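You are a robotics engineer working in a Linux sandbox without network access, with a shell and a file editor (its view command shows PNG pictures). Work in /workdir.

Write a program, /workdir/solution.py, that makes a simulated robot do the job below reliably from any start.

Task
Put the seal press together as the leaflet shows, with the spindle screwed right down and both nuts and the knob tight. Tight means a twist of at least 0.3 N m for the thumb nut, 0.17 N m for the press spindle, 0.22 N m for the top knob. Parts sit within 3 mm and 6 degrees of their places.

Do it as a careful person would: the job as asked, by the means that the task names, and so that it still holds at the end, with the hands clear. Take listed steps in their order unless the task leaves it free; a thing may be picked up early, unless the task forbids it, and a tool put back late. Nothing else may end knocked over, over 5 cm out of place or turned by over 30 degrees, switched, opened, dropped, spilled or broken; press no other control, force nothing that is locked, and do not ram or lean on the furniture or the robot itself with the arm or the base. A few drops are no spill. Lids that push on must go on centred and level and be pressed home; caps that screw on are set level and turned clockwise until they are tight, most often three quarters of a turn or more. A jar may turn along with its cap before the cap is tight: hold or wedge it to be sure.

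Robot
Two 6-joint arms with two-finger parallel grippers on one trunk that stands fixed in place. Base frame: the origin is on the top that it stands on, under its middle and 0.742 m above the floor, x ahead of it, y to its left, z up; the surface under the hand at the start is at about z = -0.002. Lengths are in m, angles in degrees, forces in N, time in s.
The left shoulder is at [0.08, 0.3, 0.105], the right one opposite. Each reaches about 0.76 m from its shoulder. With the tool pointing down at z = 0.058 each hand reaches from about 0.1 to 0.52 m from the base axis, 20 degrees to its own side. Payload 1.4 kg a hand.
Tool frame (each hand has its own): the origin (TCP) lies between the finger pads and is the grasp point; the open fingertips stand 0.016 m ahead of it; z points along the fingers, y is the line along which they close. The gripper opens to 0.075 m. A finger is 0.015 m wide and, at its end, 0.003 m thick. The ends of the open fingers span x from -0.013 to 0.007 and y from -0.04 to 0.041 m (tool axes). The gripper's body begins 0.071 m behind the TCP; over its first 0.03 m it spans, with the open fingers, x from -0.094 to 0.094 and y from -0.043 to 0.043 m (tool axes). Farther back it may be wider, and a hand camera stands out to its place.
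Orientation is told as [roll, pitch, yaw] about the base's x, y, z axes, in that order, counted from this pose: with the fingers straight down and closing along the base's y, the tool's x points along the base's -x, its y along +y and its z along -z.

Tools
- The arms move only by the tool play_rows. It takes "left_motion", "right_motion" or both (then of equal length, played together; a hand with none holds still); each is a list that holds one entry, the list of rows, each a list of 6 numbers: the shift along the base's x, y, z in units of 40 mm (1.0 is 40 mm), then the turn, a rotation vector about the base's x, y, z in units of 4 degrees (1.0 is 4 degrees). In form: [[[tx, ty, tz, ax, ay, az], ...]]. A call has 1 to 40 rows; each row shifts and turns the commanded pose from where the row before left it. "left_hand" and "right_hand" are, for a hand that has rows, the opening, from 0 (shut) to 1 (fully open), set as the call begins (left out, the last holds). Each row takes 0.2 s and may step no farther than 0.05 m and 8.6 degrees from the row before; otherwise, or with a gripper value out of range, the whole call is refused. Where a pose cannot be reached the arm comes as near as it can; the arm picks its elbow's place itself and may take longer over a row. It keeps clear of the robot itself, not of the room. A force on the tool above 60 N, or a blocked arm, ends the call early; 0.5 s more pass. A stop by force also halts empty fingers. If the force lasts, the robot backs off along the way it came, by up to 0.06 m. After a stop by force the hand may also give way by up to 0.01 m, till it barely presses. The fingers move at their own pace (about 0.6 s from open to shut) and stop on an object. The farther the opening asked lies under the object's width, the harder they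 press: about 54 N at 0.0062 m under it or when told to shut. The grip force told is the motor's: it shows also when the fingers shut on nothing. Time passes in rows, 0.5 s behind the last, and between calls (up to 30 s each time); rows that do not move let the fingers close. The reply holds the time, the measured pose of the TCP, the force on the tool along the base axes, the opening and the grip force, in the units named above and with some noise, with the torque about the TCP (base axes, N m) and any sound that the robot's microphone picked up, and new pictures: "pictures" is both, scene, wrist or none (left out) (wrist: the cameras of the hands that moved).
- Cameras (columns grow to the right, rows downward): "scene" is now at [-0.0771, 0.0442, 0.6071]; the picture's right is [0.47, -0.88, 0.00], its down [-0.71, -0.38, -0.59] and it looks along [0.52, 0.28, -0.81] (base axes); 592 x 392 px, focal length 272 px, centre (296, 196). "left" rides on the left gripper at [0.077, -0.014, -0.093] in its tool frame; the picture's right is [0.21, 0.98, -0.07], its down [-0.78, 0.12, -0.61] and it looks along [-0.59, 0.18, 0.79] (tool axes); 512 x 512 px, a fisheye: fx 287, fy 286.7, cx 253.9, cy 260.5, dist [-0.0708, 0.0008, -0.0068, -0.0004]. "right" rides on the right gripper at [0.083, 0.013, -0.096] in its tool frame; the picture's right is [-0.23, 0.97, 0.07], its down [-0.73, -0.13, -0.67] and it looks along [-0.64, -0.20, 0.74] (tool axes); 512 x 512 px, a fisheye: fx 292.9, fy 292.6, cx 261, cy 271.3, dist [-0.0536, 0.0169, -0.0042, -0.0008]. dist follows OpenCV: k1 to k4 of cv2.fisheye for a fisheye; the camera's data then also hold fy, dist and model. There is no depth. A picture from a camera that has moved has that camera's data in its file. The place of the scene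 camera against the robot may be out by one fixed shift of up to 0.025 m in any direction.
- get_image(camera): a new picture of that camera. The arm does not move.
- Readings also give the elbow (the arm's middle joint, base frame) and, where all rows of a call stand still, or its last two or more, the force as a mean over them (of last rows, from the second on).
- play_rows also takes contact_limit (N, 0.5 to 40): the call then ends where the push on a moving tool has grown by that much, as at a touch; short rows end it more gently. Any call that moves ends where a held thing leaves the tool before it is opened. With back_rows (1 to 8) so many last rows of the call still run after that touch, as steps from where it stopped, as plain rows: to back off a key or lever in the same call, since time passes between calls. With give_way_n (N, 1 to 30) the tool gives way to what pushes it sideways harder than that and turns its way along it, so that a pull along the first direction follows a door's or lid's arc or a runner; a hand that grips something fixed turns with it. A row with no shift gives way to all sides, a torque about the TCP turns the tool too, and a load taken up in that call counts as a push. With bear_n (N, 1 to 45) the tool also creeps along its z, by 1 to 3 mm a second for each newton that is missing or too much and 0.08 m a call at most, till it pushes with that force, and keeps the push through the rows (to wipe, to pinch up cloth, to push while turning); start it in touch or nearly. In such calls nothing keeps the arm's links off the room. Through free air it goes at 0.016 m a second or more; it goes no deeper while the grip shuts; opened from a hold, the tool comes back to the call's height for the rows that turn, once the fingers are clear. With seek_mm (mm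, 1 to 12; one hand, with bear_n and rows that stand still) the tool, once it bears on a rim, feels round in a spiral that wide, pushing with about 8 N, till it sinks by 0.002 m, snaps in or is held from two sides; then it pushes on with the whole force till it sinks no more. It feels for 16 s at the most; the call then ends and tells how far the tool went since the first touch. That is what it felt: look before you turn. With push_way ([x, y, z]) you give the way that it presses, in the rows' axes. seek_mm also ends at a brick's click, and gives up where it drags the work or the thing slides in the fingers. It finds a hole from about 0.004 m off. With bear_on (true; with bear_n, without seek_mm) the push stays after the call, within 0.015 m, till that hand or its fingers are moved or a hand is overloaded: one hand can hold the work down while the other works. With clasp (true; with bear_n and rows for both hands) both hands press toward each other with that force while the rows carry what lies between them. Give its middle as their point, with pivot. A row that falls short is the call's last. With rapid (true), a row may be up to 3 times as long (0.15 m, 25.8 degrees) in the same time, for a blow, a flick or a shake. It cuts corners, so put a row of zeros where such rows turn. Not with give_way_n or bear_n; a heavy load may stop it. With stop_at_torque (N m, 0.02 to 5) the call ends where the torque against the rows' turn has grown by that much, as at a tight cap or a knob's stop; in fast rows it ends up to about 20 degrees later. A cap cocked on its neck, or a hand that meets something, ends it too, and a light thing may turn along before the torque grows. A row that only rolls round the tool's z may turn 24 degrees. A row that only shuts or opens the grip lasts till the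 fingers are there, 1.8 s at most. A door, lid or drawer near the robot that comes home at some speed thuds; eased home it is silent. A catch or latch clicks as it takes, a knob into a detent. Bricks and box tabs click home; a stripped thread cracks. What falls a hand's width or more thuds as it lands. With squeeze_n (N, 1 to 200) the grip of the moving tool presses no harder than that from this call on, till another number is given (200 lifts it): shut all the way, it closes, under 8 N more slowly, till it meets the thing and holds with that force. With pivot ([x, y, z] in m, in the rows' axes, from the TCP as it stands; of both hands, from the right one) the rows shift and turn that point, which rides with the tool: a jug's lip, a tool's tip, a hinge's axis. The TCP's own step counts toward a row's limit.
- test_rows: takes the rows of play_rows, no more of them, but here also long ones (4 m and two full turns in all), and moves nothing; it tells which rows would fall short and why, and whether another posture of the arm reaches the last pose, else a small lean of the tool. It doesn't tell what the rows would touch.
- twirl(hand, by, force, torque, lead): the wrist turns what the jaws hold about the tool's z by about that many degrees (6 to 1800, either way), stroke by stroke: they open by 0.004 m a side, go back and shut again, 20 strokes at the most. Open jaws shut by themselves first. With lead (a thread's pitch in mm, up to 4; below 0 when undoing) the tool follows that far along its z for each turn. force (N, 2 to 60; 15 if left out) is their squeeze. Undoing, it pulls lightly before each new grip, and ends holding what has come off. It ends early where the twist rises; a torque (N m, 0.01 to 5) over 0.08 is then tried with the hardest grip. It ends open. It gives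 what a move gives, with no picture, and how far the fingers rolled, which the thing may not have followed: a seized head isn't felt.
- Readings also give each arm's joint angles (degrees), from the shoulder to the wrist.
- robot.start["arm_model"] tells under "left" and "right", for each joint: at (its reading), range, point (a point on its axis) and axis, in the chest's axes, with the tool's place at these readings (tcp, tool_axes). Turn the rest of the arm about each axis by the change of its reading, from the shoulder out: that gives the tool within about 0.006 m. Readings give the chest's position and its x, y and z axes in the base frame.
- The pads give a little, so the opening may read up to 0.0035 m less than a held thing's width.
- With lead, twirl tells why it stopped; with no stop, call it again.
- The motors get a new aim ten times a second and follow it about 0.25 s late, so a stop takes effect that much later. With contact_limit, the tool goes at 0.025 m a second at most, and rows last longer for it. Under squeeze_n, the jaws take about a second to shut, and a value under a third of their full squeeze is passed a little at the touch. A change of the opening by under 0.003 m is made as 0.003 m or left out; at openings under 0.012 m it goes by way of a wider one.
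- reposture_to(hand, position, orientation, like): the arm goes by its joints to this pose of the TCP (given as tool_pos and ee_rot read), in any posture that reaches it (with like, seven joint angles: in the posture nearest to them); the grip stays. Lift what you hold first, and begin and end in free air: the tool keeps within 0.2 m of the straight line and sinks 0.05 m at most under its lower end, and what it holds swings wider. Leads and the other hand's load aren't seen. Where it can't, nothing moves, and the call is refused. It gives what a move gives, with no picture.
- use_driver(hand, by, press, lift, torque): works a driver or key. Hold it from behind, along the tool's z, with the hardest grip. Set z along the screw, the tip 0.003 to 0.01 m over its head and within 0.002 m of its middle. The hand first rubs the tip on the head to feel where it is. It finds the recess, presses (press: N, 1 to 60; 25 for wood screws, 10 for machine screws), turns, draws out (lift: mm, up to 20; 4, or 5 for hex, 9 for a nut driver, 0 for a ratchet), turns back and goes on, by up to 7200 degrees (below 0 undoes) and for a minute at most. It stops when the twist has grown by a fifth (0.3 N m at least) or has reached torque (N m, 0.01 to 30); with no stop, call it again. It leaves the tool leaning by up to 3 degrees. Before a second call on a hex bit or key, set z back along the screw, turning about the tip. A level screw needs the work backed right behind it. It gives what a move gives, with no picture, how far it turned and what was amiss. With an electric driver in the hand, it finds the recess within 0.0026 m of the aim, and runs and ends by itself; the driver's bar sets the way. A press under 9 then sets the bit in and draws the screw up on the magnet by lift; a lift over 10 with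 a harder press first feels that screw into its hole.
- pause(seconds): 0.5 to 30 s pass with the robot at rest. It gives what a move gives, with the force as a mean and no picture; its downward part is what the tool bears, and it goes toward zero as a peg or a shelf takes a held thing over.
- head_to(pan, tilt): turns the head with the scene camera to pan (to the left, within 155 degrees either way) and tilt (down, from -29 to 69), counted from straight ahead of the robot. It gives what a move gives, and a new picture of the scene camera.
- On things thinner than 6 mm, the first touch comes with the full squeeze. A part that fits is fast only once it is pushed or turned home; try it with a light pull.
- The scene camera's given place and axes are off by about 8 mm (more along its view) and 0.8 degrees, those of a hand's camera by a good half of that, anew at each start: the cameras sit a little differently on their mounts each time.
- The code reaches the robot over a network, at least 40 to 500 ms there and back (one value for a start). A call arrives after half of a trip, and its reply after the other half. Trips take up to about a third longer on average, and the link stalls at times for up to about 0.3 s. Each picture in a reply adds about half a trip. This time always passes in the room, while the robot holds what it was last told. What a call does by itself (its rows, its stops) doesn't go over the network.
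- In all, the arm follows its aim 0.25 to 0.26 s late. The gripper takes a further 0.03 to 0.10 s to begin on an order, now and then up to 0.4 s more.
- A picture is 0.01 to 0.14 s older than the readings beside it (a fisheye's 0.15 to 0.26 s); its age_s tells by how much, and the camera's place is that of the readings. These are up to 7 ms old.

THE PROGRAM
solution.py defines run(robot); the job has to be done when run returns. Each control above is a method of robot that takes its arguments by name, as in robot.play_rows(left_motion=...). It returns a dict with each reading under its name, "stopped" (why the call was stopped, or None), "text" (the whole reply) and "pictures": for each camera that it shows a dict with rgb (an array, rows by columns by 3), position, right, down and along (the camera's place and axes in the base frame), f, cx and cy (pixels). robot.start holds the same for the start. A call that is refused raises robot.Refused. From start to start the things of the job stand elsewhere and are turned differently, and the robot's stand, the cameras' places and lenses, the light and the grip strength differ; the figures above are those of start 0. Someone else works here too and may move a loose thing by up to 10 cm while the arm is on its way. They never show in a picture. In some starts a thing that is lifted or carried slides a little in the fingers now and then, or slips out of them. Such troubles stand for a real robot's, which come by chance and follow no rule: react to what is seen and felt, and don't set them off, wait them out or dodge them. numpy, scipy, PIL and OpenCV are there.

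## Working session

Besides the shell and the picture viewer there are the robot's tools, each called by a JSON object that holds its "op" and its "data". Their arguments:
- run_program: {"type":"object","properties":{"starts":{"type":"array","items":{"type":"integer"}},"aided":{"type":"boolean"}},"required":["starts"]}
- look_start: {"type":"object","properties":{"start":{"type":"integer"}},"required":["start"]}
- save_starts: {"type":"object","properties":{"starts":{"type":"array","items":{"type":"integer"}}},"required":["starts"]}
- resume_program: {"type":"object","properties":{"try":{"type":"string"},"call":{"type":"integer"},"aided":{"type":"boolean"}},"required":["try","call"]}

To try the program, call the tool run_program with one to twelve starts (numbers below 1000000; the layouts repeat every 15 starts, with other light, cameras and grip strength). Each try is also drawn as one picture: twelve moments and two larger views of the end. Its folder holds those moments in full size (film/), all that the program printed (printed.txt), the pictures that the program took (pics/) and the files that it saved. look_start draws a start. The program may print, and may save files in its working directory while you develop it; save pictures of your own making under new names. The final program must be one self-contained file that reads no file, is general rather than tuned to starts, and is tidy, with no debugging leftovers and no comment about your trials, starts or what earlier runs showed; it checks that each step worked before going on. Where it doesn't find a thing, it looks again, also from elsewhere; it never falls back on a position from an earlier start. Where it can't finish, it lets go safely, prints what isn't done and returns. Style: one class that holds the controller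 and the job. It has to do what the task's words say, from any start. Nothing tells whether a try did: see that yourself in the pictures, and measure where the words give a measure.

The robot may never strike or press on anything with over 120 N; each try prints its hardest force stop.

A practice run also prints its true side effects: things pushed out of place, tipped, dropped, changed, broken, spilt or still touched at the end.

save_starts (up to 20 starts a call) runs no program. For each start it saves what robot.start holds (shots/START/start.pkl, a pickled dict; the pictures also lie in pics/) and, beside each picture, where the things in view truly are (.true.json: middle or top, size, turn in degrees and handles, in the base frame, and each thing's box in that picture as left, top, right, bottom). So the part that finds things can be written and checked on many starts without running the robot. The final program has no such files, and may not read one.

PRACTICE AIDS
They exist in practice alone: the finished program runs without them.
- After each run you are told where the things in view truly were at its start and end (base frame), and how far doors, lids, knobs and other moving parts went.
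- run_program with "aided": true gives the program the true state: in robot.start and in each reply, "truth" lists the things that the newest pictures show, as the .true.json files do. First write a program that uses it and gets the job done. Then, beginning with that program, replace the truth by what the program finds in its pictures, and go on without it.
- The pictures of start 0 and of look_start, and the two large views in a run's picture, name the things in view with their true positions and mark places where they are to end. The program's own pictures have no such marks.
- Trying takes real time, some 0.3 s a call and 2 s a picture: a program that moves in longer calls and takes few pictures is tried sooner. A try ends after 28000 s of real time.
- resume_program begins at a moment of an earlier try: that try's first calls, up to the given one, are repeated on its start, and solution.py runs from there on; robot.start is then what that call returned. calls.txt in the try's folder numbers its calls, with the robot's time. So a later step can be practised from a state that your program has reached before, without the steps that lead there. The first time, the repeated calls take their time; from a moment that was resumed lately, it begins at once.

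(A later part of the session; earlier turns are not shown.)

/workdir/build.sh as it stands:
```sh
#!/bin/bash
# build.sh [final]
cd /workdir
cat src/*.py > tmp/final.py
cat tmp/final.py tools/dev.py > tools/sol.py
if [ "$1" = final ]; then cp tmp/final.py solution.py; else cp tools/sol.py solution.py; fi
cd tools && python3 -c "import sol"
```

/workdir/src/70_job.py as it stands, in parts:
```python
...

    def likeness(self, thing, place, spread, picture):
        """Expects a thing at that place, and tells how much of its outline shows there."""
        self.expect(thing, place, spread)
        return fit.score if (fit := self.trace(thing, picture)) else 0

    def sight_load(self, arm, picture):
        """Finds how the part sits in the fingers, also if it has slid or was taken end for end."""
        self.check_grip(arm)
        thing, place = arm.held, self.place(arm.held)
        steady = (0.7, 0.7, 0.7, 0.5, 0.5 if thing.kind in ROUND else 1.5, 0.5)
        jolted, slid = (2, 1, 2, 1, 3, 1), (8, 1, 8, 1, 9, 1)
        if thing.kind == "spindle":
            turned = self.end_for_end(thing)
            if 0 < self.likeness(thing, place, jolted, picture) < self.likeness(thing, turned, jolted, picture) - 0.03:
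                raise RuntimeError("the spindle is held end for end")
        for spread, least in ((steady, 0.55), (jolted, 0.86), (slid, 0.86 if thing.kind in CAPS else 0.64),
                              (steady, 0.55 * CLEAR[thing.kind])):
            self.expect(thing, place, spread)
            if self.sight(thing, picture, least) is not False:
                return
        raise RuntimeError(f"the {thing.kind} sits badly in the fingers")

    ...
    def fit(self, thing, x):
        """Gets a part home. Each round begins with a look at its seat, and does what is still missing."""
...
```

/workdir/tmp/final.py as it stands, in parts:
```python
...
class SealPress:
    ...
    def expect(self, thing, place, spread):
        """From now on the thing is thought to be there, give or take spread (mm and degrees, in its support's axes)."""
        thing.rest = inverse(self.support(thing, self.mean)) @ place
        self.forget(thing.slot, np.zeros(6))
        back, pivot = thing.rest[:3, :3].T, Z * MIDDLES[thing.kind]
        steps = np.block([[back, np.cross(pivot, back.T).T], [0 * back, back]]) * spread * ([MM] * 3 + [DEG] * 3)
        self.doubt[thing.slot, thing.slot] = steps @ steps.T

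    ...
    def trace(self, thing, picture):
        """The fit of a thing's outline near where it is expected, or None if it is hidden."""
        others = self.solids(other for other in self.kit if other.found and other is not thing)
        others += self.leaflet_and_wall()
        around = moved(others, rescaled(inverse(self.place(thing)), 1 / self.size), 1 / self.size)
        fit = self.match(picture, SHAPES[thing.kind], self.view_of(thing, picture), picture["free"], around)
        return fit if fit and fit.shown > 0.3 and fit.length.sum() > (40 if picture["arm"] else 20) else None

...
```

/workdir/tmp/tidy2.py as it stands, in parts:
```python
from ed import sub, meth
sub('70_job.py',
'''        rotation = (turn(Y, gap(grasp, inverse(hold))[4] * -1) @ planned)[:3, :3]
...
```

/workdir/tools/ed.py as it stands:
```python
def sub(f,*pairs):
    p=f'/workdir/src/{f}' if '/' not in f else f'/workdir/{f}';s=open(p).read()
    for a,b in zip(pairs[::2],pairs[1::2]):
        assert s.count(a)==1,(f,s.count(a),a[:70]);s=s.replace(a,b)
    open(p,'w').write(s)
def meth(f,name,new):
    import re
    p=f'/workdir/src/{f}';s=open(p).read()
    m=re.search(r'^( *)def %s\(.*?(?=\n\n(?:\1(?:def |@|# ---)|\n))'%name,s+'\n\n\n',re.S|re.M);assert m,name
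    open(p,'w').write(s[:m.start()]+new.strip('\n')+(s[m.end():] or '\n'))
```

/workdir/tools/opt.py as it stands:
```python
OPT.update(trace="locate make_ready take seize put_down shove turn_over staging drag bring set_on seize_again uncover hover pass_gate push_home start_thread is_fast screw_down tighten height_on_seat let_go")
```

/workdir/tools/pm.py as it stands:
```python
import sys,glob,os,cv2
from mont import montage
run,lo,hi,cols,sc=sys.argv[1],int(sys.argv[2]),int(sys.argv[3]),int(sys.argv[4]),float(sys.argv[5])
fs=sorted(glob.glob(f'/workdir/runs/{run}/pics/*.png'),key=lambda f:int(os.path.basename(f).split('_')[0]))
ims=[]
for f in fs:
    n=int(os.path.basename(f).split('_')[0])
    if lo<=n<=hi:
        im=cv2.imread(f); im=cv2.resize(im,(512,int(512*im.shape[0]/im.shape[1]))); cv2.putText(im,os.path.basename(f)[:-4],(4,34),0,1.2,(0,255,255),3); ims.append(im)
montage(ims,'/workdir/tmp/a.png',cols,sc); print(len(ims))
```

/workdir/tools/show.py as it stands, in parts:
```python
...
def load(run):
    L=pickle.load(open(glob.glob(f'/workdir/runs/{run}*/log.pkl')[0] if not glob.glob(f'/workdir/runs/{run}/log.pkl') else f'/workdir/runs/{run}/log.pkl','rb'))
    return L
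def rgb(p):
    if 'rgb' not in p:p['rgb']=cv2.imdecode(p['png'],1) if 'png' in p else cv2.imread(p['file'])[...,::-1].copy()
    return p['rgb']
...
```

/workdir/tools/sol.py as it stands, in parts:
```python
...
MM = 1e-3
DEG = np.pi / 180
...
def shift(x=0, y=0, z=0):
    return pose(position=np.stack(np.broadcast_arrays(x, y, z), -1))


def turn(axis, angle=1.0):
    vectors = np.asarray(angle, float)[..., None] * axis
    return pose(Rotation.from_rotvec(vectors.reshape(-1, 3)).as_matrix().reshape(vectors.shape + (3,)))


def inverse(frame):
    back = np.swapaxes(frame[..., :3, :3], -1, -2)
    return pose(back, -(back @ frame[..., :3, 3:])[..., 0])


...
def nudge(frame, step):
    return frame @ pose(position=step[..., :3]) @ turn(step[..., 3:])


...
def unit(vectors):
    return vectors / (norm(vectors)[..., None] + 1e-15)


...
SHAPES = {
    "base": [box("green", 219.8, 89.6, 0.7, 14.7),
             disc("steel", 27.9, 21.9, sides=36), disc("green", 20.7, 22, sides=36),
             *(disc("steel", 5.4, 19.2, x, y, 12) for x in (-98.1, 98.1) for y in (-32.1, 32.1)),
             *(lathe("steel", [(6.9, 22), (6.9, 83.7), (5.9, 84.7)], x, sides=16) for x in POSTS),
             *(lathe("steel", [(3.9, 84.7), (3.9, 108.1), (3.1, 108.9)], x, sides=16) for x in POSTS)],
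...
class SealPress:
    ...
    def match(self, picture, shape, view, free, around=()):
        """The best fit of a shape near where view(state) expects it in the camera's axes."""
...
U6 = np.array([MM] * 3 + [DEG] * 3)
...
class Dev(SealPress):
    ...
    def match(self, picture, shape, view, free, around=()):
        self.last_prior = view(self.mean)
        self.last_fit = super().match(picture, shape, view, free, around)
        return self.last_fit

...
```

```bash
cd /workdir/tools && sed -n '/^def outline/,/^def fit_outline/p' ../src/30_fit.py | head -70; grep -n "def develop" -A22 ../src/50_core.py; ls -d ../runs/*_start116; grep -n "spindle held" ../runs/04*_start116/dev.txt | cut -c1-150 | head -20
```

```text
def outline(shape, eye, around=()):
    """Visible points where the paint changes, with the outline's run, its outward way and the contrast to expect."""
    rims = []
    for index, part in enumerate(shape):
        front = (part.planes[:, :3] @ eye + part.planes[:, 3] > 0)[part.faces]
        rim = front[:, 0] != front[:, 1]
        rims.append((part.points[rim], part.runs[rim], np.full(rim.sum(), index)))
    points, runs, owner = map(np.concatenate, zip(*rims))
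    outward = unit(np.cross(runs, points - eye))
    outward *= np.sign(((points - np.array([part.middle for part in shape])[owner]) * outward).sum(1))[:, None]
    sights = np.vstack([points + 0.4 * MM * outward, points - 0.2 * MM * outward]) - eye
    depth, which = (values.reshape(2, -1) for values in cast([*shape, *around], eye, unit(sights)))
    paints = np.array([part.paint for part in [*shape, *around]] + [""])
    seen = (depth[0] > norm(points - eye) - 1.2 * MM) & (paints[which[0]] != paints[owner]) & (which[1] == owner)
    return points[seen], runs[seen], outward[seen], np.where(np.isin(paints[owner[seen]], PALE), 5, 9)


def unshaded(colours, ground):
    """Stresses what a shadow on that ground can't explain."""
    ground = unit(ground)
    return 2.2 * colours - 1.4 * ground * (colours * ground).sum(-1, keepdims=True)


def find_edges(picture, marks, frame, reach, free):
    """For each point of an outline, the likeliest edge in the picture within reach (pixels)."""
    points, runs, outward, contrast = marks
    if len(points) < 6:
        return None
    pixels, ahead, beside = project(picture, carry(frame, [points, points + runs / 10, points + 0.1 * MM * outward]))
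    along = unit(ahead - pixels)
    across = along[:, ::-1] * [1, -1]
    gain = ((beside - pixels) * across).sum(1) / (0.1 * MM)
    length = np.minimum(10 * norm(ahead - pixels), 4)
    keep = (sample(free, pixels[None])[0] > 0) & (length > 0.15)
    if keep.sum() < 6:
        return None
    shown = length[keep].sum() / length.sum()
    points, outward, contrast, pixels, along, across, gain, length = (
        values[keep] for values in (points, outward, contrast, pixels, along, across, gain, length))
    steps = np.arange(-np.ceil(reach) - 1.5, np.ceil(reach) + 1.6, 0.5)
    line = pixels[:, None] + steps[:, None] * across[:, None]
    profile = sum(sample(picture["light"], line + side * along[:, None]) for side in (-1, 0, 1)) / 3
    behind = np.where(gain[:, None] > 0, profile[:, -4:].mean(1), profile[:, :4].mean(1))[:, None]
    slope = norm(unshaded(profile[:, 2:] - profile[:, :-2], behind))
    tone = unshaded(160 * np.sqrt(profile + 0.01), np.sqrt(behind + 0.01))
    peak = (slope[:, 1:-1] >= slope[:, :-2]) & (slope[:, 1:-1] > slope[:, 2:]) & (sample(free, line)[:, 2:-2] > 0)
    strength = norm(tone[:, 3:-1] - tone[:, 1:-3]) * peak
    steps = steps[2:-2]
    rows, best = np.arange(len(pixels)), (strength ** 0.7 * np.exp(-(steps / reach) ** 2)).argmax(1)
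    before, top, after = (slope[rows, best + step] for step in range(3))
    offset = steps[best] + np.clip(0.25 * (before - after) / np.minimum(before - 2 * top + after, -1e-9), -0.25, 0.25)
    return Record(pixels=pixels, across=across, length=length, shown=shown, offset=offset,
                  weight=length * np.clip(strength[rows, best] / contrast - 0.35, 0, 1),
                  slopes=np.c_[outward, np.cross(points, outward)] * gain[:, None])


def fit_outline(picture, marks, start, prior, doubt, reaches, free):
171:    def develop(self, shot, arm=None):
172-        """A picture, brightened if it is dim, with its linear light and a mask of what the robot doesn't hide."""
173-        rgb = cv2.convertScaleAbs(shot["rgb"], alpha=130 / np.clip(np.percentile(shot["rgb"].mean(2), 70), 80, 130))
174-        light = cv2.GaussianBlur((rgb / np.float32(160)) ** 2.2, (0, 0), 0.7)
175-        picture = dict(shot, rgb=rgb, arm=arm, light=light, joints=arm and arm.joints)
176-        picture["lit"] = np.pad(np.ones(np.subtract(light.shape[:2], 6), np.uint8), 3)
177-        if arm:
178-            rim = project(picture, (turn(Z, np.arange(90) * 4 * DEG) @ turn(Y, 63 * DEG))[:, :3, 2])
179-            picture["lit"] &= cv2.fillConvexPoly(0 * picture["lit"], rim.astype(np.int32), 1)
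180-        picture["free"] = picture["lit"].copy()
181-        for other in self.arms:
182-            shape = moved(self.fingers(arm) + PALM, self.tool(arm)) if other is arm else self.limbs(other, other.joints)
183-            blot(picture["free"], picture, shape, inverse(self.camera(picture)))
184-        return picture
185-
186-    def look(self, arm):
187-        self.follow(arm, [arm.aim], pictures="wrist")
188-        return self.develop(self.reply["pictures"][arm.hand], arm)
189-
190-    def sight_fingers(self, picture):
191-        """Learns how the camera sits on the hand."""
192-        arm = picture["arm"]
193-
../runs/045_start116
../runs/046_start116
../runs/047_start116
../runs/046_start116/dev.txt:584:[676 1035s]   see spindle held no sc 0.53 sh 0.72 len 262 d 0.16 chi -1 [-1.1 1.2 -0.3 2.3 0.9 0.2] err [12.8 0.8 2.4
../runs/046_start116/dev.txt:585:[676 1035s]   see spindle held no sc 0.58 sh 0.71 len 261 d 0.16 chi -1 [1.9 1.5 2.7 3.6 -5.1 0.2] err [12.8 0.8 2.4]
../runs/046_start116/dev.txt:586:[676 1035s]   see spindle held no sc 0.54 sh 0.72 len 269 d 0.16 chi -1 [-3. 1. -1.2 1.4 4.4 1.2] err [12.8 0.8 2.4] 
../runs/046_start116/dev.txt:587:[676 1035s]   see spindle held OK sc 0.53 sh 0.72 len 262 d 0.16 chi 7 [-1.1 1.2 -0.3 2.3 0.9 0.2] err [12.9 1.4 2.9]
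../runs/046_start116/dev.txt:634:[725 1100s]   see spindle held OK sc 0.70 sh 0.73 len 312 d 0.10 chi 7 [-0.8 0.2 0.6 0.4 2.5 -0.1] err [0.7 -0.6 -0.3
../runs/046_start116/dev.txt:682:[754 1153s]  see spindle held OK sc 0.71 sh 0.74 len 300 d 0.12 chi 7 [1.4 -0.4 1.7 -0.3 -0.2 -0.1] err [0.3 -1.1 1.3
../runs/046_start116/dev.txt:685:[757 1161s]  see spindle held OK sc 0.76 sh 0.74 len 300 d 0.12 chi 1 [1. -0.1 0.3 0.1 0.1 0.2] err [2.9 -1. -0.9] tr
../runs/046_start116/dev.txt:696:[759 1164s]    see spindle held OK sc 0.76 sh 0.74 len 300 d 0.12 chi 0 [0.7 -0.1 0.1 0.2 0.2 0.1] err [2.5 -1.2 0.] 
../runs/046_start116/dev.txt:704:[761 1167s]    see spindle held OK sc 0.75 sh 0.74 len 300 d 0.12 chi 0 [0.5 -0.1 0.1 0.1 0.3 0.1] err [3.1 -0.5 -0.6
../runs/047_start116/dev.txt:70:[78 1095s]   see spindle held OK sc 0.72 sh 0.73 len 307 d 0.10 chi 2 [-0.7 0.3 -0.4 0.5 1.6 -0.2] err [0.4 -1.3 0.7] 
../runs/047_start116/dev.txt:97:[102 1137s]  see spindle held OK sc 0.69 sh 0.70 len 233 d 0.17 chi 0 [0.6 -0.5 -0.3 -0.4 -0.4 0.] err [-3.1 -2.2 -1.9
../runs/047_start116/dev.txt:100:[104 1145s]  see spindle held OK sc 0.64 sh 0.72 len 233 d 0.17 chi 5 [1.9 0.5 -3.4 -0. -1.7 0.3] err [3.8 -1. 1.2] t
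../runs/047_start116/dev.txt:109:[106 1148s]    see spindle held OK sc 0.65 sh 0.72 len 233 d 0.17 chi 5 [1.8 0.5 -2.8 0.2 -1.8 0.2] err [2.5 0.6 -0.2
../runs/047_start116/dev.txt:114:[108 1151s]    see spindle held OK sc 0.65 sh 0.72 len 233 d 0.17 chi 2 [1.2 0.4 -2.3 0.1 -1.2 -0.1] err [3.4 0. 0.2]
../runs/047_start116/dev.txt:121:[119 1165s]    see spindle held OK sc 0.66 sh 0.72 len 233 d 0.17 chi 2 [0.8 0.7 -1.9 0.5 -0.9 -0.] err [2.7 -0.2 0.]
```

```bash
cd /workdir/tools && cat > ee1.py <<'E'
import sys
import sol
sys.modules['solution']=sol
from replay import *
class M(SealPress):
    def __init__(s): s.mean=np.zeros(6); s.doubt=np.diag((np.array([1.7,1.7,1.7,2,2,1])*U6)**2)
m=M(); out=[]
runs=[d.split('/')[-2] for d in sorted(glob.glob('/workdir/runs/0[345][0-9]_*/log.pkl'))][int(sys.argv[1])::2]
for run in runs:
    try: L=load(run)
    except Exception as e: continue
    n=0
    for i,(nm,k,r) in enumerate(L):
        fs=[f for f in r.get('fits',[]) if f['kind']=='spindle' and f['held']]
        if not fs or n>=4: continue
        n+=1; f=fs[0]; shot=r['pictures'][f['camera']]
        try: im=rgb(shot)
        except Exception: continue
        im=cv2.convertScaleAbs(im,alpha=130/np.clip(np.percentile(im.mean(2),70),80,130))
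        p=dict(shot,rgb=im,light=cv2.GaussianBlur((im/np.float32(160))**2.2,(0,0),0.7)); free=cv2.imdecode(f['free'],0)
        def sc(P):
            x=m.match(p,SHAPES['spindle'],lambda st:nudge(P,st),free); return x.score if x else 0
        P=f['prior']; a=[sc(P@turn(Z,s*DEG)) for s in (0,30,60,22.5,45,67.5)]; b=[sc(P@shift(z=2*39.85*MM)@turn(X,np.pi)@turn(Z,s*DEG)) for s in (0,30,60)]
        ang=np.degrees(np.arccos(unit(inverse(P)[:3,3]-[0,0,.04])[2]))
        out.append((run,i,ang,a,b)); shot.pop('rgb',None)
pickle.dump(out,open(f'/workdir/tmp/ee{sys.argv[1]}.pkl','wb'))
E
export OMP_NUM_THREADS=1 OPENBLAS_NUM_THREADS=1; (timeout 550 python ee1.py 0 & timeout 550 python ee1.py 1; wait); cat > ee2.py <<'E'
import pickle,numpy as np
o=sum((pickle.load(open(f'/workdir/tmp/ee{i}.pkl','rb')) for i in (0,1)),[]); print(len(o),len({x[0] for x in o}))
for name,fn in (('now',lambda a,b:b[0]-a[0]),('3 spins both',lambda a,b:max(b)-max(a[:3])),('3 spins normal',lambda a,b:b[0]-max(a[:3])),('4 spins normal',lambda a,b:b[0]-max(a[0],*a[3:]))):
    d=np.array([fn(x[3],x[4]) for x in o]); print(name,np.percentile(d,[5,50,90,97,99]).round(3))
    for i in np.argsort(-d)[:6]: print('    ',o[i][0],o[i][1],round(o[i][2]),round(d[i],3))
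E
python ee2.py
```

```text
296 75
now [-0.371 -0.22  -0.064 -0.022 -0.001]
     046_start116 676 21 0.2
     048_start138 706 8 0.036
     047_start116 104 11 0.001
     047_start116 106 11 -0.001
     047_start116 102 11 -0.004
     036_start81 488 47 -0.004
3 spins both [-0.366 -0.218 -0.104 -0.066 -0.031]
     046_start116 676 21 0.198
     048_start137 557 8 0.016
     035_start1002 461 12 -0.011
     035_start1002 459 12 -0.032
     036_start81 486 48 -0.047
     035_start1044 517 8 -0.049
3 spins normal [-0.402 -0.236 -0.118 -0.072 -0.043]
     046_start116 676 21 0.182
     048_start137 557 8 -0.014
     035_start1002 459 12 -0.032
     035_start1002 461 12 -0.043
     035_start1044 517 8 -0.053
     035_start1052 485 8 -0.064
4 spins normal [-0.401 -0.238 -0.125 -0.09  -0.058]
     046_start116 676 21 0.159
     048_start137 557 8 -0.022
     047_start116 104 11 -0.042
     035_start1044 517 8 -0.059
     036_start81 488 47 -0.068
     046_start136 837 11 -0.069
```

```bash
cd /workdir/tools && python - <<'E'
from ed import *
meth('70_job.py','likeness','''    def likeness(self, thing, place, spread, picture):
        """Expects a thing at that place, and tells how much of its outline shows at its best turn about its axis."""
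        fits = []
        for spin in (0, 30, 60):
            self.expect(thing, place @ turn(Z, spin * DEG), spread)
            fits.append(self.trace(thing, picture))
        return max((fit.score for fit in fits if fit), default=0)
''')
sub('70_job.py','jolted, picture) - 0.03:','jolted, picture) - 0.1:')
E
grep -n "def likeness" -B2 -A26 ../src/70_job.py; python pm.py 057_start180 0 2000 16 0.17 && cp ../tmp/a.png ../tmp/b.png && python pm.py 057_start185 0 2000 16 0.17 && python - <<'E'
import cv2,numpy as np
ims=[cv2.imread(f'/workdir/tmp/{n}.png') for n in 'ba']
cv2.imwrite('/workdir/tmp/a.png',np.vstack([np.vstack([i,np.full((8,i.shape[1],3),255,np.uint8)]) for i in ims]))
E
```

```text
131-            raise RuntimeError(f"the {arm.held.kind} is not in the fingers")
132-
133:    def likeness(self, thing, place, spread, picture):
134-        """Expects a thing at that place, and tells how much of its outline shows at its best turn about its axis."""
135-        fits = []
136-        for spin in (0, 30, 60):
137-            self.expect(thing, place @ turn(Z, spin * DEG), spread)
138-            fits.append(self.trace(thing, picture))
139-        return max((fit.score for fit in fits if fit), default=0)
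140-
141-    def sight_load(self, arm, picture):
142-        """Finds how the part sits in the fingers, also if it has slid or was taken end for end."""
143-        self.check_grip(arm)
144-        thing, place = arm.held, self.place(arm.held)
145-        steady = (0.7, 0.7, 0.7, 0.5, 0.5 if thing.kind in ROUND else 1.5, 0.5)
146-        jolted, slid = (2, 1, 2, 1, 3, 1), (8, 1, 8, 1, 9, 1)
147-        if thing.kind == "spindle":
148-            turned = self.end_for_end(thing)
149-            if 0 < self.likeness(thing, place, jolted, picture) < self.likeness(thing, turned, jolted, picture) - 0.1:
150-                raise RuntimeError("the spindle is held end for end")
151-        for spread, least in ((steady, 0.55), (jolted, 0.86), (slid, 0.86 if thing.kind in CAPS else 0.64),
152-                              (steady, 0.55 * CLEAR[thing.kind])):
153-            self.expect(thing, place, spread)
154-            if self.sight(thing, picture, least) is not False:
155-                return
156-        raise RuntimeError(f"the {thing.kind} sits badly in the fingers")
157-
158-    def let_go(self, arm, fitted, lift=0.04):
159-        thing, place = arm.held, self.place(arm.held)
147
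121
```

View /workdir/tmp/a.png

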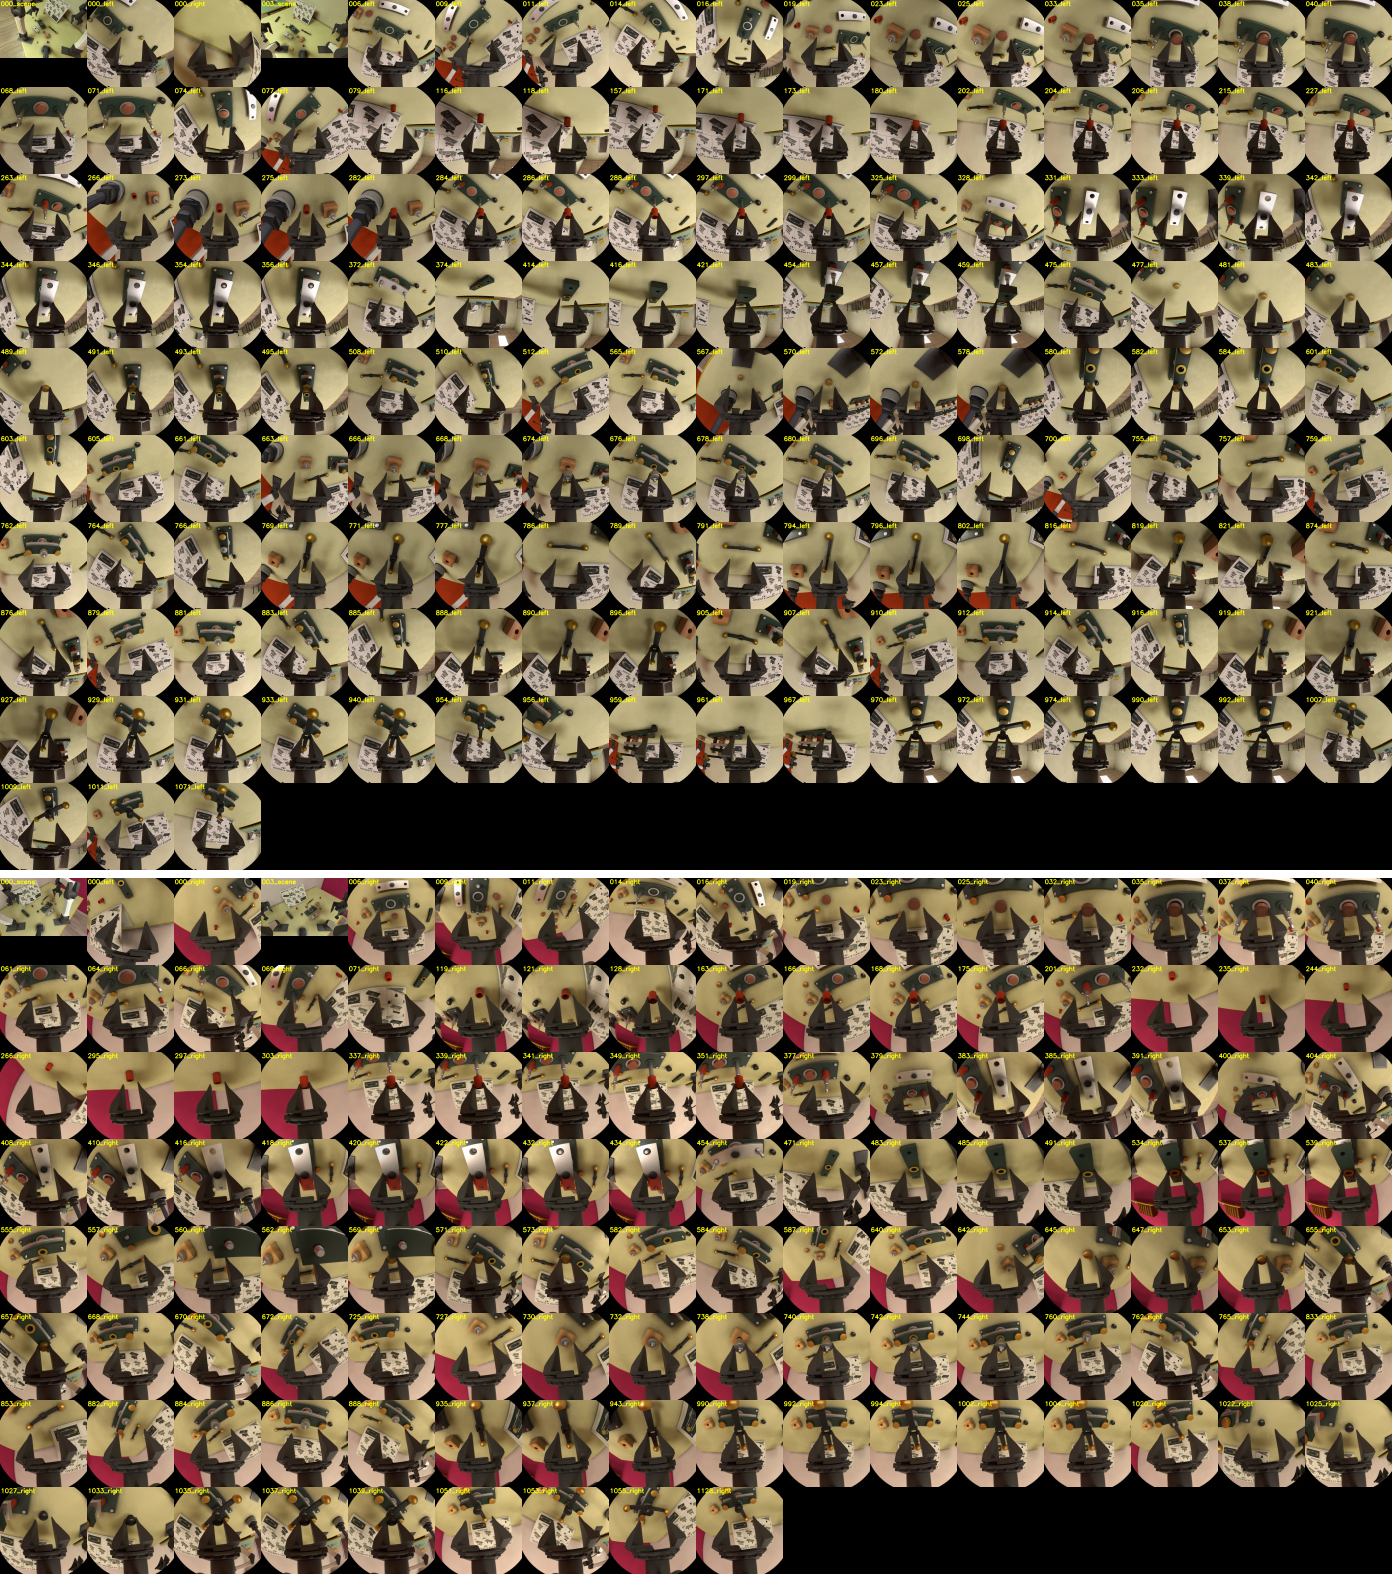

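```bash
cd /workdir && cmp solution.py tmp/final_057.py && ./build.sh && wc -l solution.py && diff tmp/final_057.py tmp/final.py | head -30
```

```text
2197 solution.py
1328,1330c1328,1333
<         """Expects a thing at that place, and tells how much of its outline shows there."""
<         self.expect(thing, place, spread)
<         return fit.score if (fit := self.trace(thing, picture)) else 0
---
>         """Expects a thing at that place, and tells how much of its outline shows at its best turn about its axis."""
>         fits = []
>         for spin in (0, 30, 60):
>             self.expect(thing, place @ turn(Z, spin * DEG), spread)
>             fits.append(self.trace(thing, picture))
>         return max((fit.score for fit in fits if fit), default=0)
1340c1343
<             if 0 < self.likeness(thing, place, jolted, picture) < self.likeness(thing, turned, jolted, picture) - 0.03:
---
>             if 0 < self.likeness(thing, place, jolted, picture) < self.likeness(thing, turned, jolted, picture) - 0.1:
```

{"op": "run_program", "data": {"starts": [181,179], "aided": true}}

```text
start 181: the program ran to its end; ended at 1724 s after 1082 calls; force stops 0; side effects: none; picture: runs/058_start181/film.png
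truly, at the start (base frame, m): counter die middle [0.079, 0.157, 0.009], turned 40.0 degrees; spring sleeve middle [0.565, -0.179, 0.017], turned 21.0 degrees; spring sleeve middle [0.189, -0.006, 0.017], turned 43.0 degrees; die plate middle [0.686, -0.294, 0.017], turned 41.0 degrees; press bridge middle [0.246, 0.065, 0.011], turned -41.0 degrees; fly arm middle [0.318, -0.29, 0.013], turned -78.0 degrees; thumb nut middle [0.469, -0.275, 0.008], turned -36.0 degrees; thumb nut middle [0.516, -0.345, 0.008], turned -39.0 degrees; press spindle middle [0.519, -0.103, 0.016], turned -153.0 degrees; top knob middle [0.198, -0.162, 0.014], turned -78.0 degrees; spindle block middle [0.556, -0.268, 0.018], turned -26.0 degrees; leaflet middle [0.59, 0.079, 0.141], turned -45.0 degrees
truly, at the end (base frame, m): counter die middle [0.386, -0.165, 0.026], turned -32.0 degrees; spring sleeve middle [0.434, -0.209, 0.041], turned 33.0 degrees; spring sleeve middle [0.338, -0.119, 0.041], turned 118.0 degrees; die plate middle [0.385, -0.164, 0.062], turned -44.0 degrees; press bridge middle [0.385, -0.164, 0.1], turned 137.0 degrees; fly arm middle [0.385, -0.164, 0.149], turned 67.0 degrees; thumb nut middle [0.434, -0.209, 0.116], turned 169.0 degrees; thumb nut middle [0.338, -0.119, 0.116], turned -51.0 degrees; press spindle middle [0.385, -0.164, 0.117], turned 66.0 degrees; top knob middle [0.385, -0.164, 0.16], turned -162.0 degrees; spindle block middle [0.556, -0.268, 0.018], turned -26.0 degrees
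Trouble: the fingers met something at the die.
The seal press is put together.

start 179: the program ran to its end; ended at 2251 s after 822 calls; force stops 0; side effects: none; picture: runs/058_start179/film.png
truly, at the start (base frame, m): counter die middle [0.171, 0.14, 0.003], turned -99.0 degrees; spring sleeve middle [0.386, -0.004, 0.011], turned 90.0 degrees; spring sleeve middle [0.069, -0.088, 0.011], turned -91.0 degrees; die plate middle [0.555, 0.245, 0.011], turned -116.0 degrees; press bridge middle [0.404, 0.475, 0.005], turned 44.0 degrees; fly arm middle [0.221, -0.136, 0.007], turned -145.0 degrees; thumb nut middle [0.475, 0.094, 0.002], turned -92.0 degrees; thumb nut middle [0.07, 0.127, 0.002], turned -120.0 degrees; press spindle middle [0.267, 0.005, 0.009], turned -110.0 degrees; top knob middle [0.412, 0.295, 0.008], turned -52.0 degrees; leaflet middle [0.543, -0.081, 0.134], turned -139.0 degrees; spindle block middle [0.185, 0.001, 0.011], turned -92.0 degrees
truly, at the end (base frame, m): counter die middle [0.312, 0.152, 0.019], turned -65.0 degrees; spring sleeve middle [0.265, 0.111, 0.033], turned 73.0 degrees; spring sleeve middle [-0.021, -0.092, 0.011], turned -91.0 degrees; die plate middle [0.555, 0.245, 0.011], turned -116.0 degrees; press bridge middle [0.404, 0.475, 0.005], turned 44.0 degrees; fly arm middle [0.221, -0.136, 0.007], turned -145.0 degrees; thumb nut middle [0.475, 0.094, 0.002], turned -92.0 degrees; thumb nut middle [0.07, 0.127, 0.002], turned -120.0 degrees; press spindle middle [0.267, 0.005, 0.009], turned -110.0 degrees; top knob middle [0.412, 0.295, 0.008], turned -52.0 degrees; spindle block middle [0.185, 0.001, 0.011], turned -92.0 degrees
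Trouble: the sleeve is not where it was.
Trouble: the sleeve is not to be found.
Trouble: the sleeve is not to be found.
Trouble: the sleeve is not to be found.
Trouble: the sleeve is not to be found.
Trouble: the sleeve is not to be found.
Trouble: the sleeve is not to be found.
Trouble: the sleeve is not to be found.
Trouble: the sleeve is not to be found.
Trouble: the sleeve is not to be found.
Trouble: the sleeve is not to be found.
Trouble: the sleeve is not to be found.
Trouble: the sleeve is not to be found.
Trouble: the sleeve is not to be found.
Trouble: the sleeve is not to be found.
Trouble: the sleeve is not to be found.
Trouble: the sleeve is not to be found.
Trouble: the sleeve is not to be found.
Trouble: the sleeve is not to be found.
Trouble: the sleeve is not to be found.
Stopped: the sleeve could not be fitted. Not done: sleeve, plate, bridge, nut, nut, spindle, fly arm, knob
```

```bash
cd /workdir && ls && ls runs | tail -5 && ls runs/058_start179 && cut -c1-220 runs/058_start179/printed.txt | head -60
```

```text
build.sh
pics
runs
shots
solution.py
src
start0
tmp
tools
057_start186
057_start187
057_start188
058_start179
058_start181
calls.txt
dev.txt
film
film.png
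log.pkl
look_0003_look.pkl
look_0015_look.pkl
look_0050_look.pkl
look_0140_look.pkl
look_0145_look.pkl
look_0147_look.pkl
look_0149_look.pkl
look_0151_look.pkl
look_0153_look.pkl
look_0155_look.pkl
look_0157_look.pkl
look_0159_look.pkl
look_0161_look.pkl
look_0163_look.pkl
look_0165_look.pkl
look_0167_look.pkl
look_0169_look.pkl
look_0171_look.pkl
look_0173_look.pkl
look_0181_look.pkl
look_0183_look.pkl
look_0185_look.pkl
look_0187_look.pkl
look_0189_look.pkl
look_0191_look.pkl
look_0193_look.pkl
look_0195_look.pkl
look_0197_look.pkl
look_0199_look.pkl
look_0201_look.pkl
look_0203_look.pkl
look_0205_look.pkl
look_0207_look.pkl
look_0209_look.pkl
look_0217_look.pkl
look_0219_look.pkl
look_0221_look.pkl
look_0223_look.pkl
look_0225_look.pkl
look_0227_look.pkl
look_0229_look.pkl
look_0231_look.pkl
look_0233_look.pkl
look_0235_look.pkl
look_0237_look.pkl
look_0239_look.pkl
look_0241_look.pkl
look_0243_look.pkl
look_0245_look.pkl
look_0253_look.pkl
look_0255_look.pkl
look_0257_look.pkl
look_0259_look.pkl
look_0261_look.pkl
look_0263_look.pkl
look_0265_look.pkl
look_0267_look.pkl
look_0269_look.pkl
look_0271_look.pkl
look_0273_look.pkl
look_0275_look.pkl
look_0277_look.pkl
look_0279_look.pkl
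look_0281_look.pkl
look_0289_look.pkl
look_0291_look.pkl
look_0293_look.pkl
look_0295_look.pkl
look_0297_look.pkl
look_0299_look.pkl
look_0301_look.pkl
look_0303_look.pkl
look_0305_look.pkl
look_0307_look.pkl
look_0309_look.pkl
look_0311_look.pkl
look_0313_look.pkl
look_0315_look.pkl
look_0317_look.pkl
look_0325_look.pkl
look_0327_look.pkl
look_0329_look.pkl
look_0331_look.pkl
look_0333_look.pkl
look_0335_look.pkl
look_0337_look.pkl
look_0339_look.pkl
look_0341_look.pkl
look_0343_look.pkl
look_0345_look.pkl
look_0347_look.pkl
look_0349_look.pkl
look_0351_look.pkl
look_0353_look.pkl
look_0361_look.pkl
look_0363_look.pkl
look_0365_look.pkl
look_0367_look.pkl
look_0369_look.pkl
look_0371_look.pkl
look_0373_look.pkl
look_0375_look.pkl
look_0377_look.pkl
look_0379_look.pkl
look_0381_look.pkl
look_0383_look.pkl
look_0385_look.pkl
look_0387_look.pkl
look_0389_look.pkl
look_0397_look.pkl
look_0399_look.pkl
look_0401_look.pkl
look_0403_look.pkl
look_0405_look.pkl
look_0407_look.pkl
look_0409_look.pkl
look_0411_look.pkl
look_0413_look.pkl
look_0415_look.pkl
look_0417_look.pkl
look_0419_look.pkl
look_0421_look.pkl
look_0423_look.pkl
look_0425_look.pkl
look_0433_look.pkl
look_0435_look.pkl
look_0437_look.pkl
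look_0439_look.pkl
look_0441_look.pkl
look_0443_look.pkl
look_0445_look.pkl
look_0447_look.pkl
look_0449_look.pkl
look_0451_look.pkl
look_0453_look.pkl
look_0455_look.pkl
look_0457_look.pkl
look_0459_look.pkl
look_0461_look.pkl
look_0469_look.pkl
look_0471_look.pkl
look_0473_look.pkl
look_0475_look.pkl
look_0477_look.pkl
look_0479_look.pkl
look_0481_look.pkl
look_0483_look.pkl
look_0485_look.pkl
look_0487_look.pkl
look_0489_look.pkl
look_0491_look.pkl
look_0493_look.pkl
look_0495_look.pkl
look_0497_look.pkl
look_0505_look.pkl
look_0507_look.pkl
look_0509_look.pkl
look_0511_look.pkl
look_0513_look.pkl
look_0515_look.pkl
look_0517_look.pkl
look_0519_look.pkl
look_0521_look.pkl
look_0523_look.pkl
look_0525_look.pkl
look_0527_look.pkl
look_0529_look.pkl
look_0531_look.pkl
look_0533_look.pkl
look_0541_look.pkl
look_0543_look.pkl
look_0545_look.pkl
look_0547_look.pkl
look_0549_look.pkl
look_0551_look.pkl
look_0553_look.pkl
look_0555_look.pkl
look_0557_look.pkl
look_0559_look.pkl
look_0561_look.pkl
look_0563_look.pkl
look_0565_look.pkl
look_0567_look.pkl
look_0569_look.pkl
look_0577_look.pkl
look_0579_look.pkl
look_0581_look.pkl
look_0583_look.pkl
look_0585_look.pkl
look_0587_look.pkl
look_0589_look.pkl
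look_0591_look.pkl
look_0593_look.pkl
look_0595_look.pkl
look_0597_look.pkl
look_0599_look.pkl
look_0601_look.pkl
look_0603_look.pkl
look_0605_look.pkl
look_0613_look.pkl
look_0615_look.pkl
look_0617_look.pkl
look_0619_look.pkl
look_0621_look.pkl
look_0623_look.pkl
look_0625_look.pkl
look_0627_look.pkl
look_0629_look.pkl
look_0631_look.pkl
look_0633_look.pkl
look_0635_look.pkl
look_0637_look.pkl
look_0639_look.pkl
look_0641_look.pkl
look_0649_look.pkl
look_0651_look.pkl
look_0653_look.pkl
look_0655_look.pkl
look_0657_look.pkl
look_0659_look.pkl
look_0661_look.pkl
look_0663_look.pkl
look_0665_look.pkl
look_0667_look.pkl
look_0669_look.pkl
look_0671_look.pkl
look_0673_look.pkl
look_0675_look.pkl
look_0677_look.pkl
look_0685_look.pkl
look_0687_look.pkl
look_0689_look.pkl
look_0691_look.pkl
look_0693_look.pkl
look_0695_look.pkl
look_0697_look.pkl
look_0699_look.pkl
look_0701_look.pkl
look_0703_look.pkl
look_0705_look.pkl
look_0707_look.pkl
look_0709_look.pkl
look_0711_look.pkl
look_0713_look.pkl
look_0721_look.pkl
look_0723_look.pkl
look_0725_look.pkl
look_0727_look.pkl
look_0729_look.pkl
look_0731_look.pkl
look_0733_look.pkl
look_0735_look.pkl
look_0737_look.pkl
look_0739_look.pkl
look_0741_look.pkl
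look_0743_look.pkl
look_0745_look.pkl
look_0747_look.pkl
look_0749_look.pkl
look_0757_look.pkl
look_0759_look.pkl
look_0761_look.pkl
look_0763_look.pkl
look_0765_look.pkl
look_0767_look.pkl
look_0769_look.pkl
look_0771_look.pkl
look_0773_look.pkl
look_0775_look.pkl
look_0777_look.pkl
look_0779_look.pkl
look_0781_look.pkl
look_0783_look.pkl
look_0785_look.pkl
look_0793_look.pkl
look_0795_look.pkl
look_0797_look.pkl
look_0799_look.pkl
look_0801_look.pkl
look_0803_look.pkl
look_0805_look.pkl
look_0807_look.pkl
look_0809_look.pkl
look_0811_look.pkl
look_0813_look.pkl
look_0815_look.pkl
look_0817_look.pkl
look_0819_look.pkl
look_0821_look.pkl
mark_0013_die.pkl
mark_0048_sleeve.pkl
mark_0138_sleeve.pkl
mark_0143_recovered.pkl
mark_0173_recovered.pkl
mark_0209_recovered.pkl
mark_0245_recovered.pkl
mark_0281_recovered.pkl
mark_0317_recovered.pkl
mark_0353_recovered.pkl
mark_0389_recovered.pkl
mark_0425_recovered.pkl
mark_0461_recovered.pkl
mark_0497_recovered.pkl
mark_0533_recovered.pkl
mark_0569_recovered.pkl
mark_0605_recovered.pkl
mark_0641_recovered.pkl
mark_0677_recovered.pkl
mark_0713_recovered.pkl
mark_0749_recovered.pkl
mark_0785_recovered.pkl
mark_0821_recovered.pkl
mark_0822_end.pkl
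my
pics
printed.txt
solution.py
Trouble: the sleeve is not where it was.
Trouble: the sleeve is not to be found.
Trouble: the sleeve is not to be found.
Trouble: the sleeve is not to be found.
Trouble: the sleeve is not to be found.
Trouble: the sleeve is not to be found.
Trouble: the sleeve is not to be found.
Trouble: the sleeve is not to be found.
Trouble: the sleeve is not to be found.
Trouble: the sleeve is not to be found.
Trouble: the sleeve is not to be found.
Trouble: the sleeve is not to be found.
Trouble: the sleeve is not to be found.
Trouble: the sleeve is not to be found.
Trouble: the sleeve is not to be found.
Trouble: the sleeve is not to be found.
Trouble: the sleeve is not to be found.
Trouble: the sleeve is not to be found.
Trouble: the sleeve is not to be found.
Trouble: the sleeve is not to be found.
Stopped: the sleeve could not be fitted. Not done: sleeve, plate, bridge, nut, nut, spindle, fly arm, knob
```

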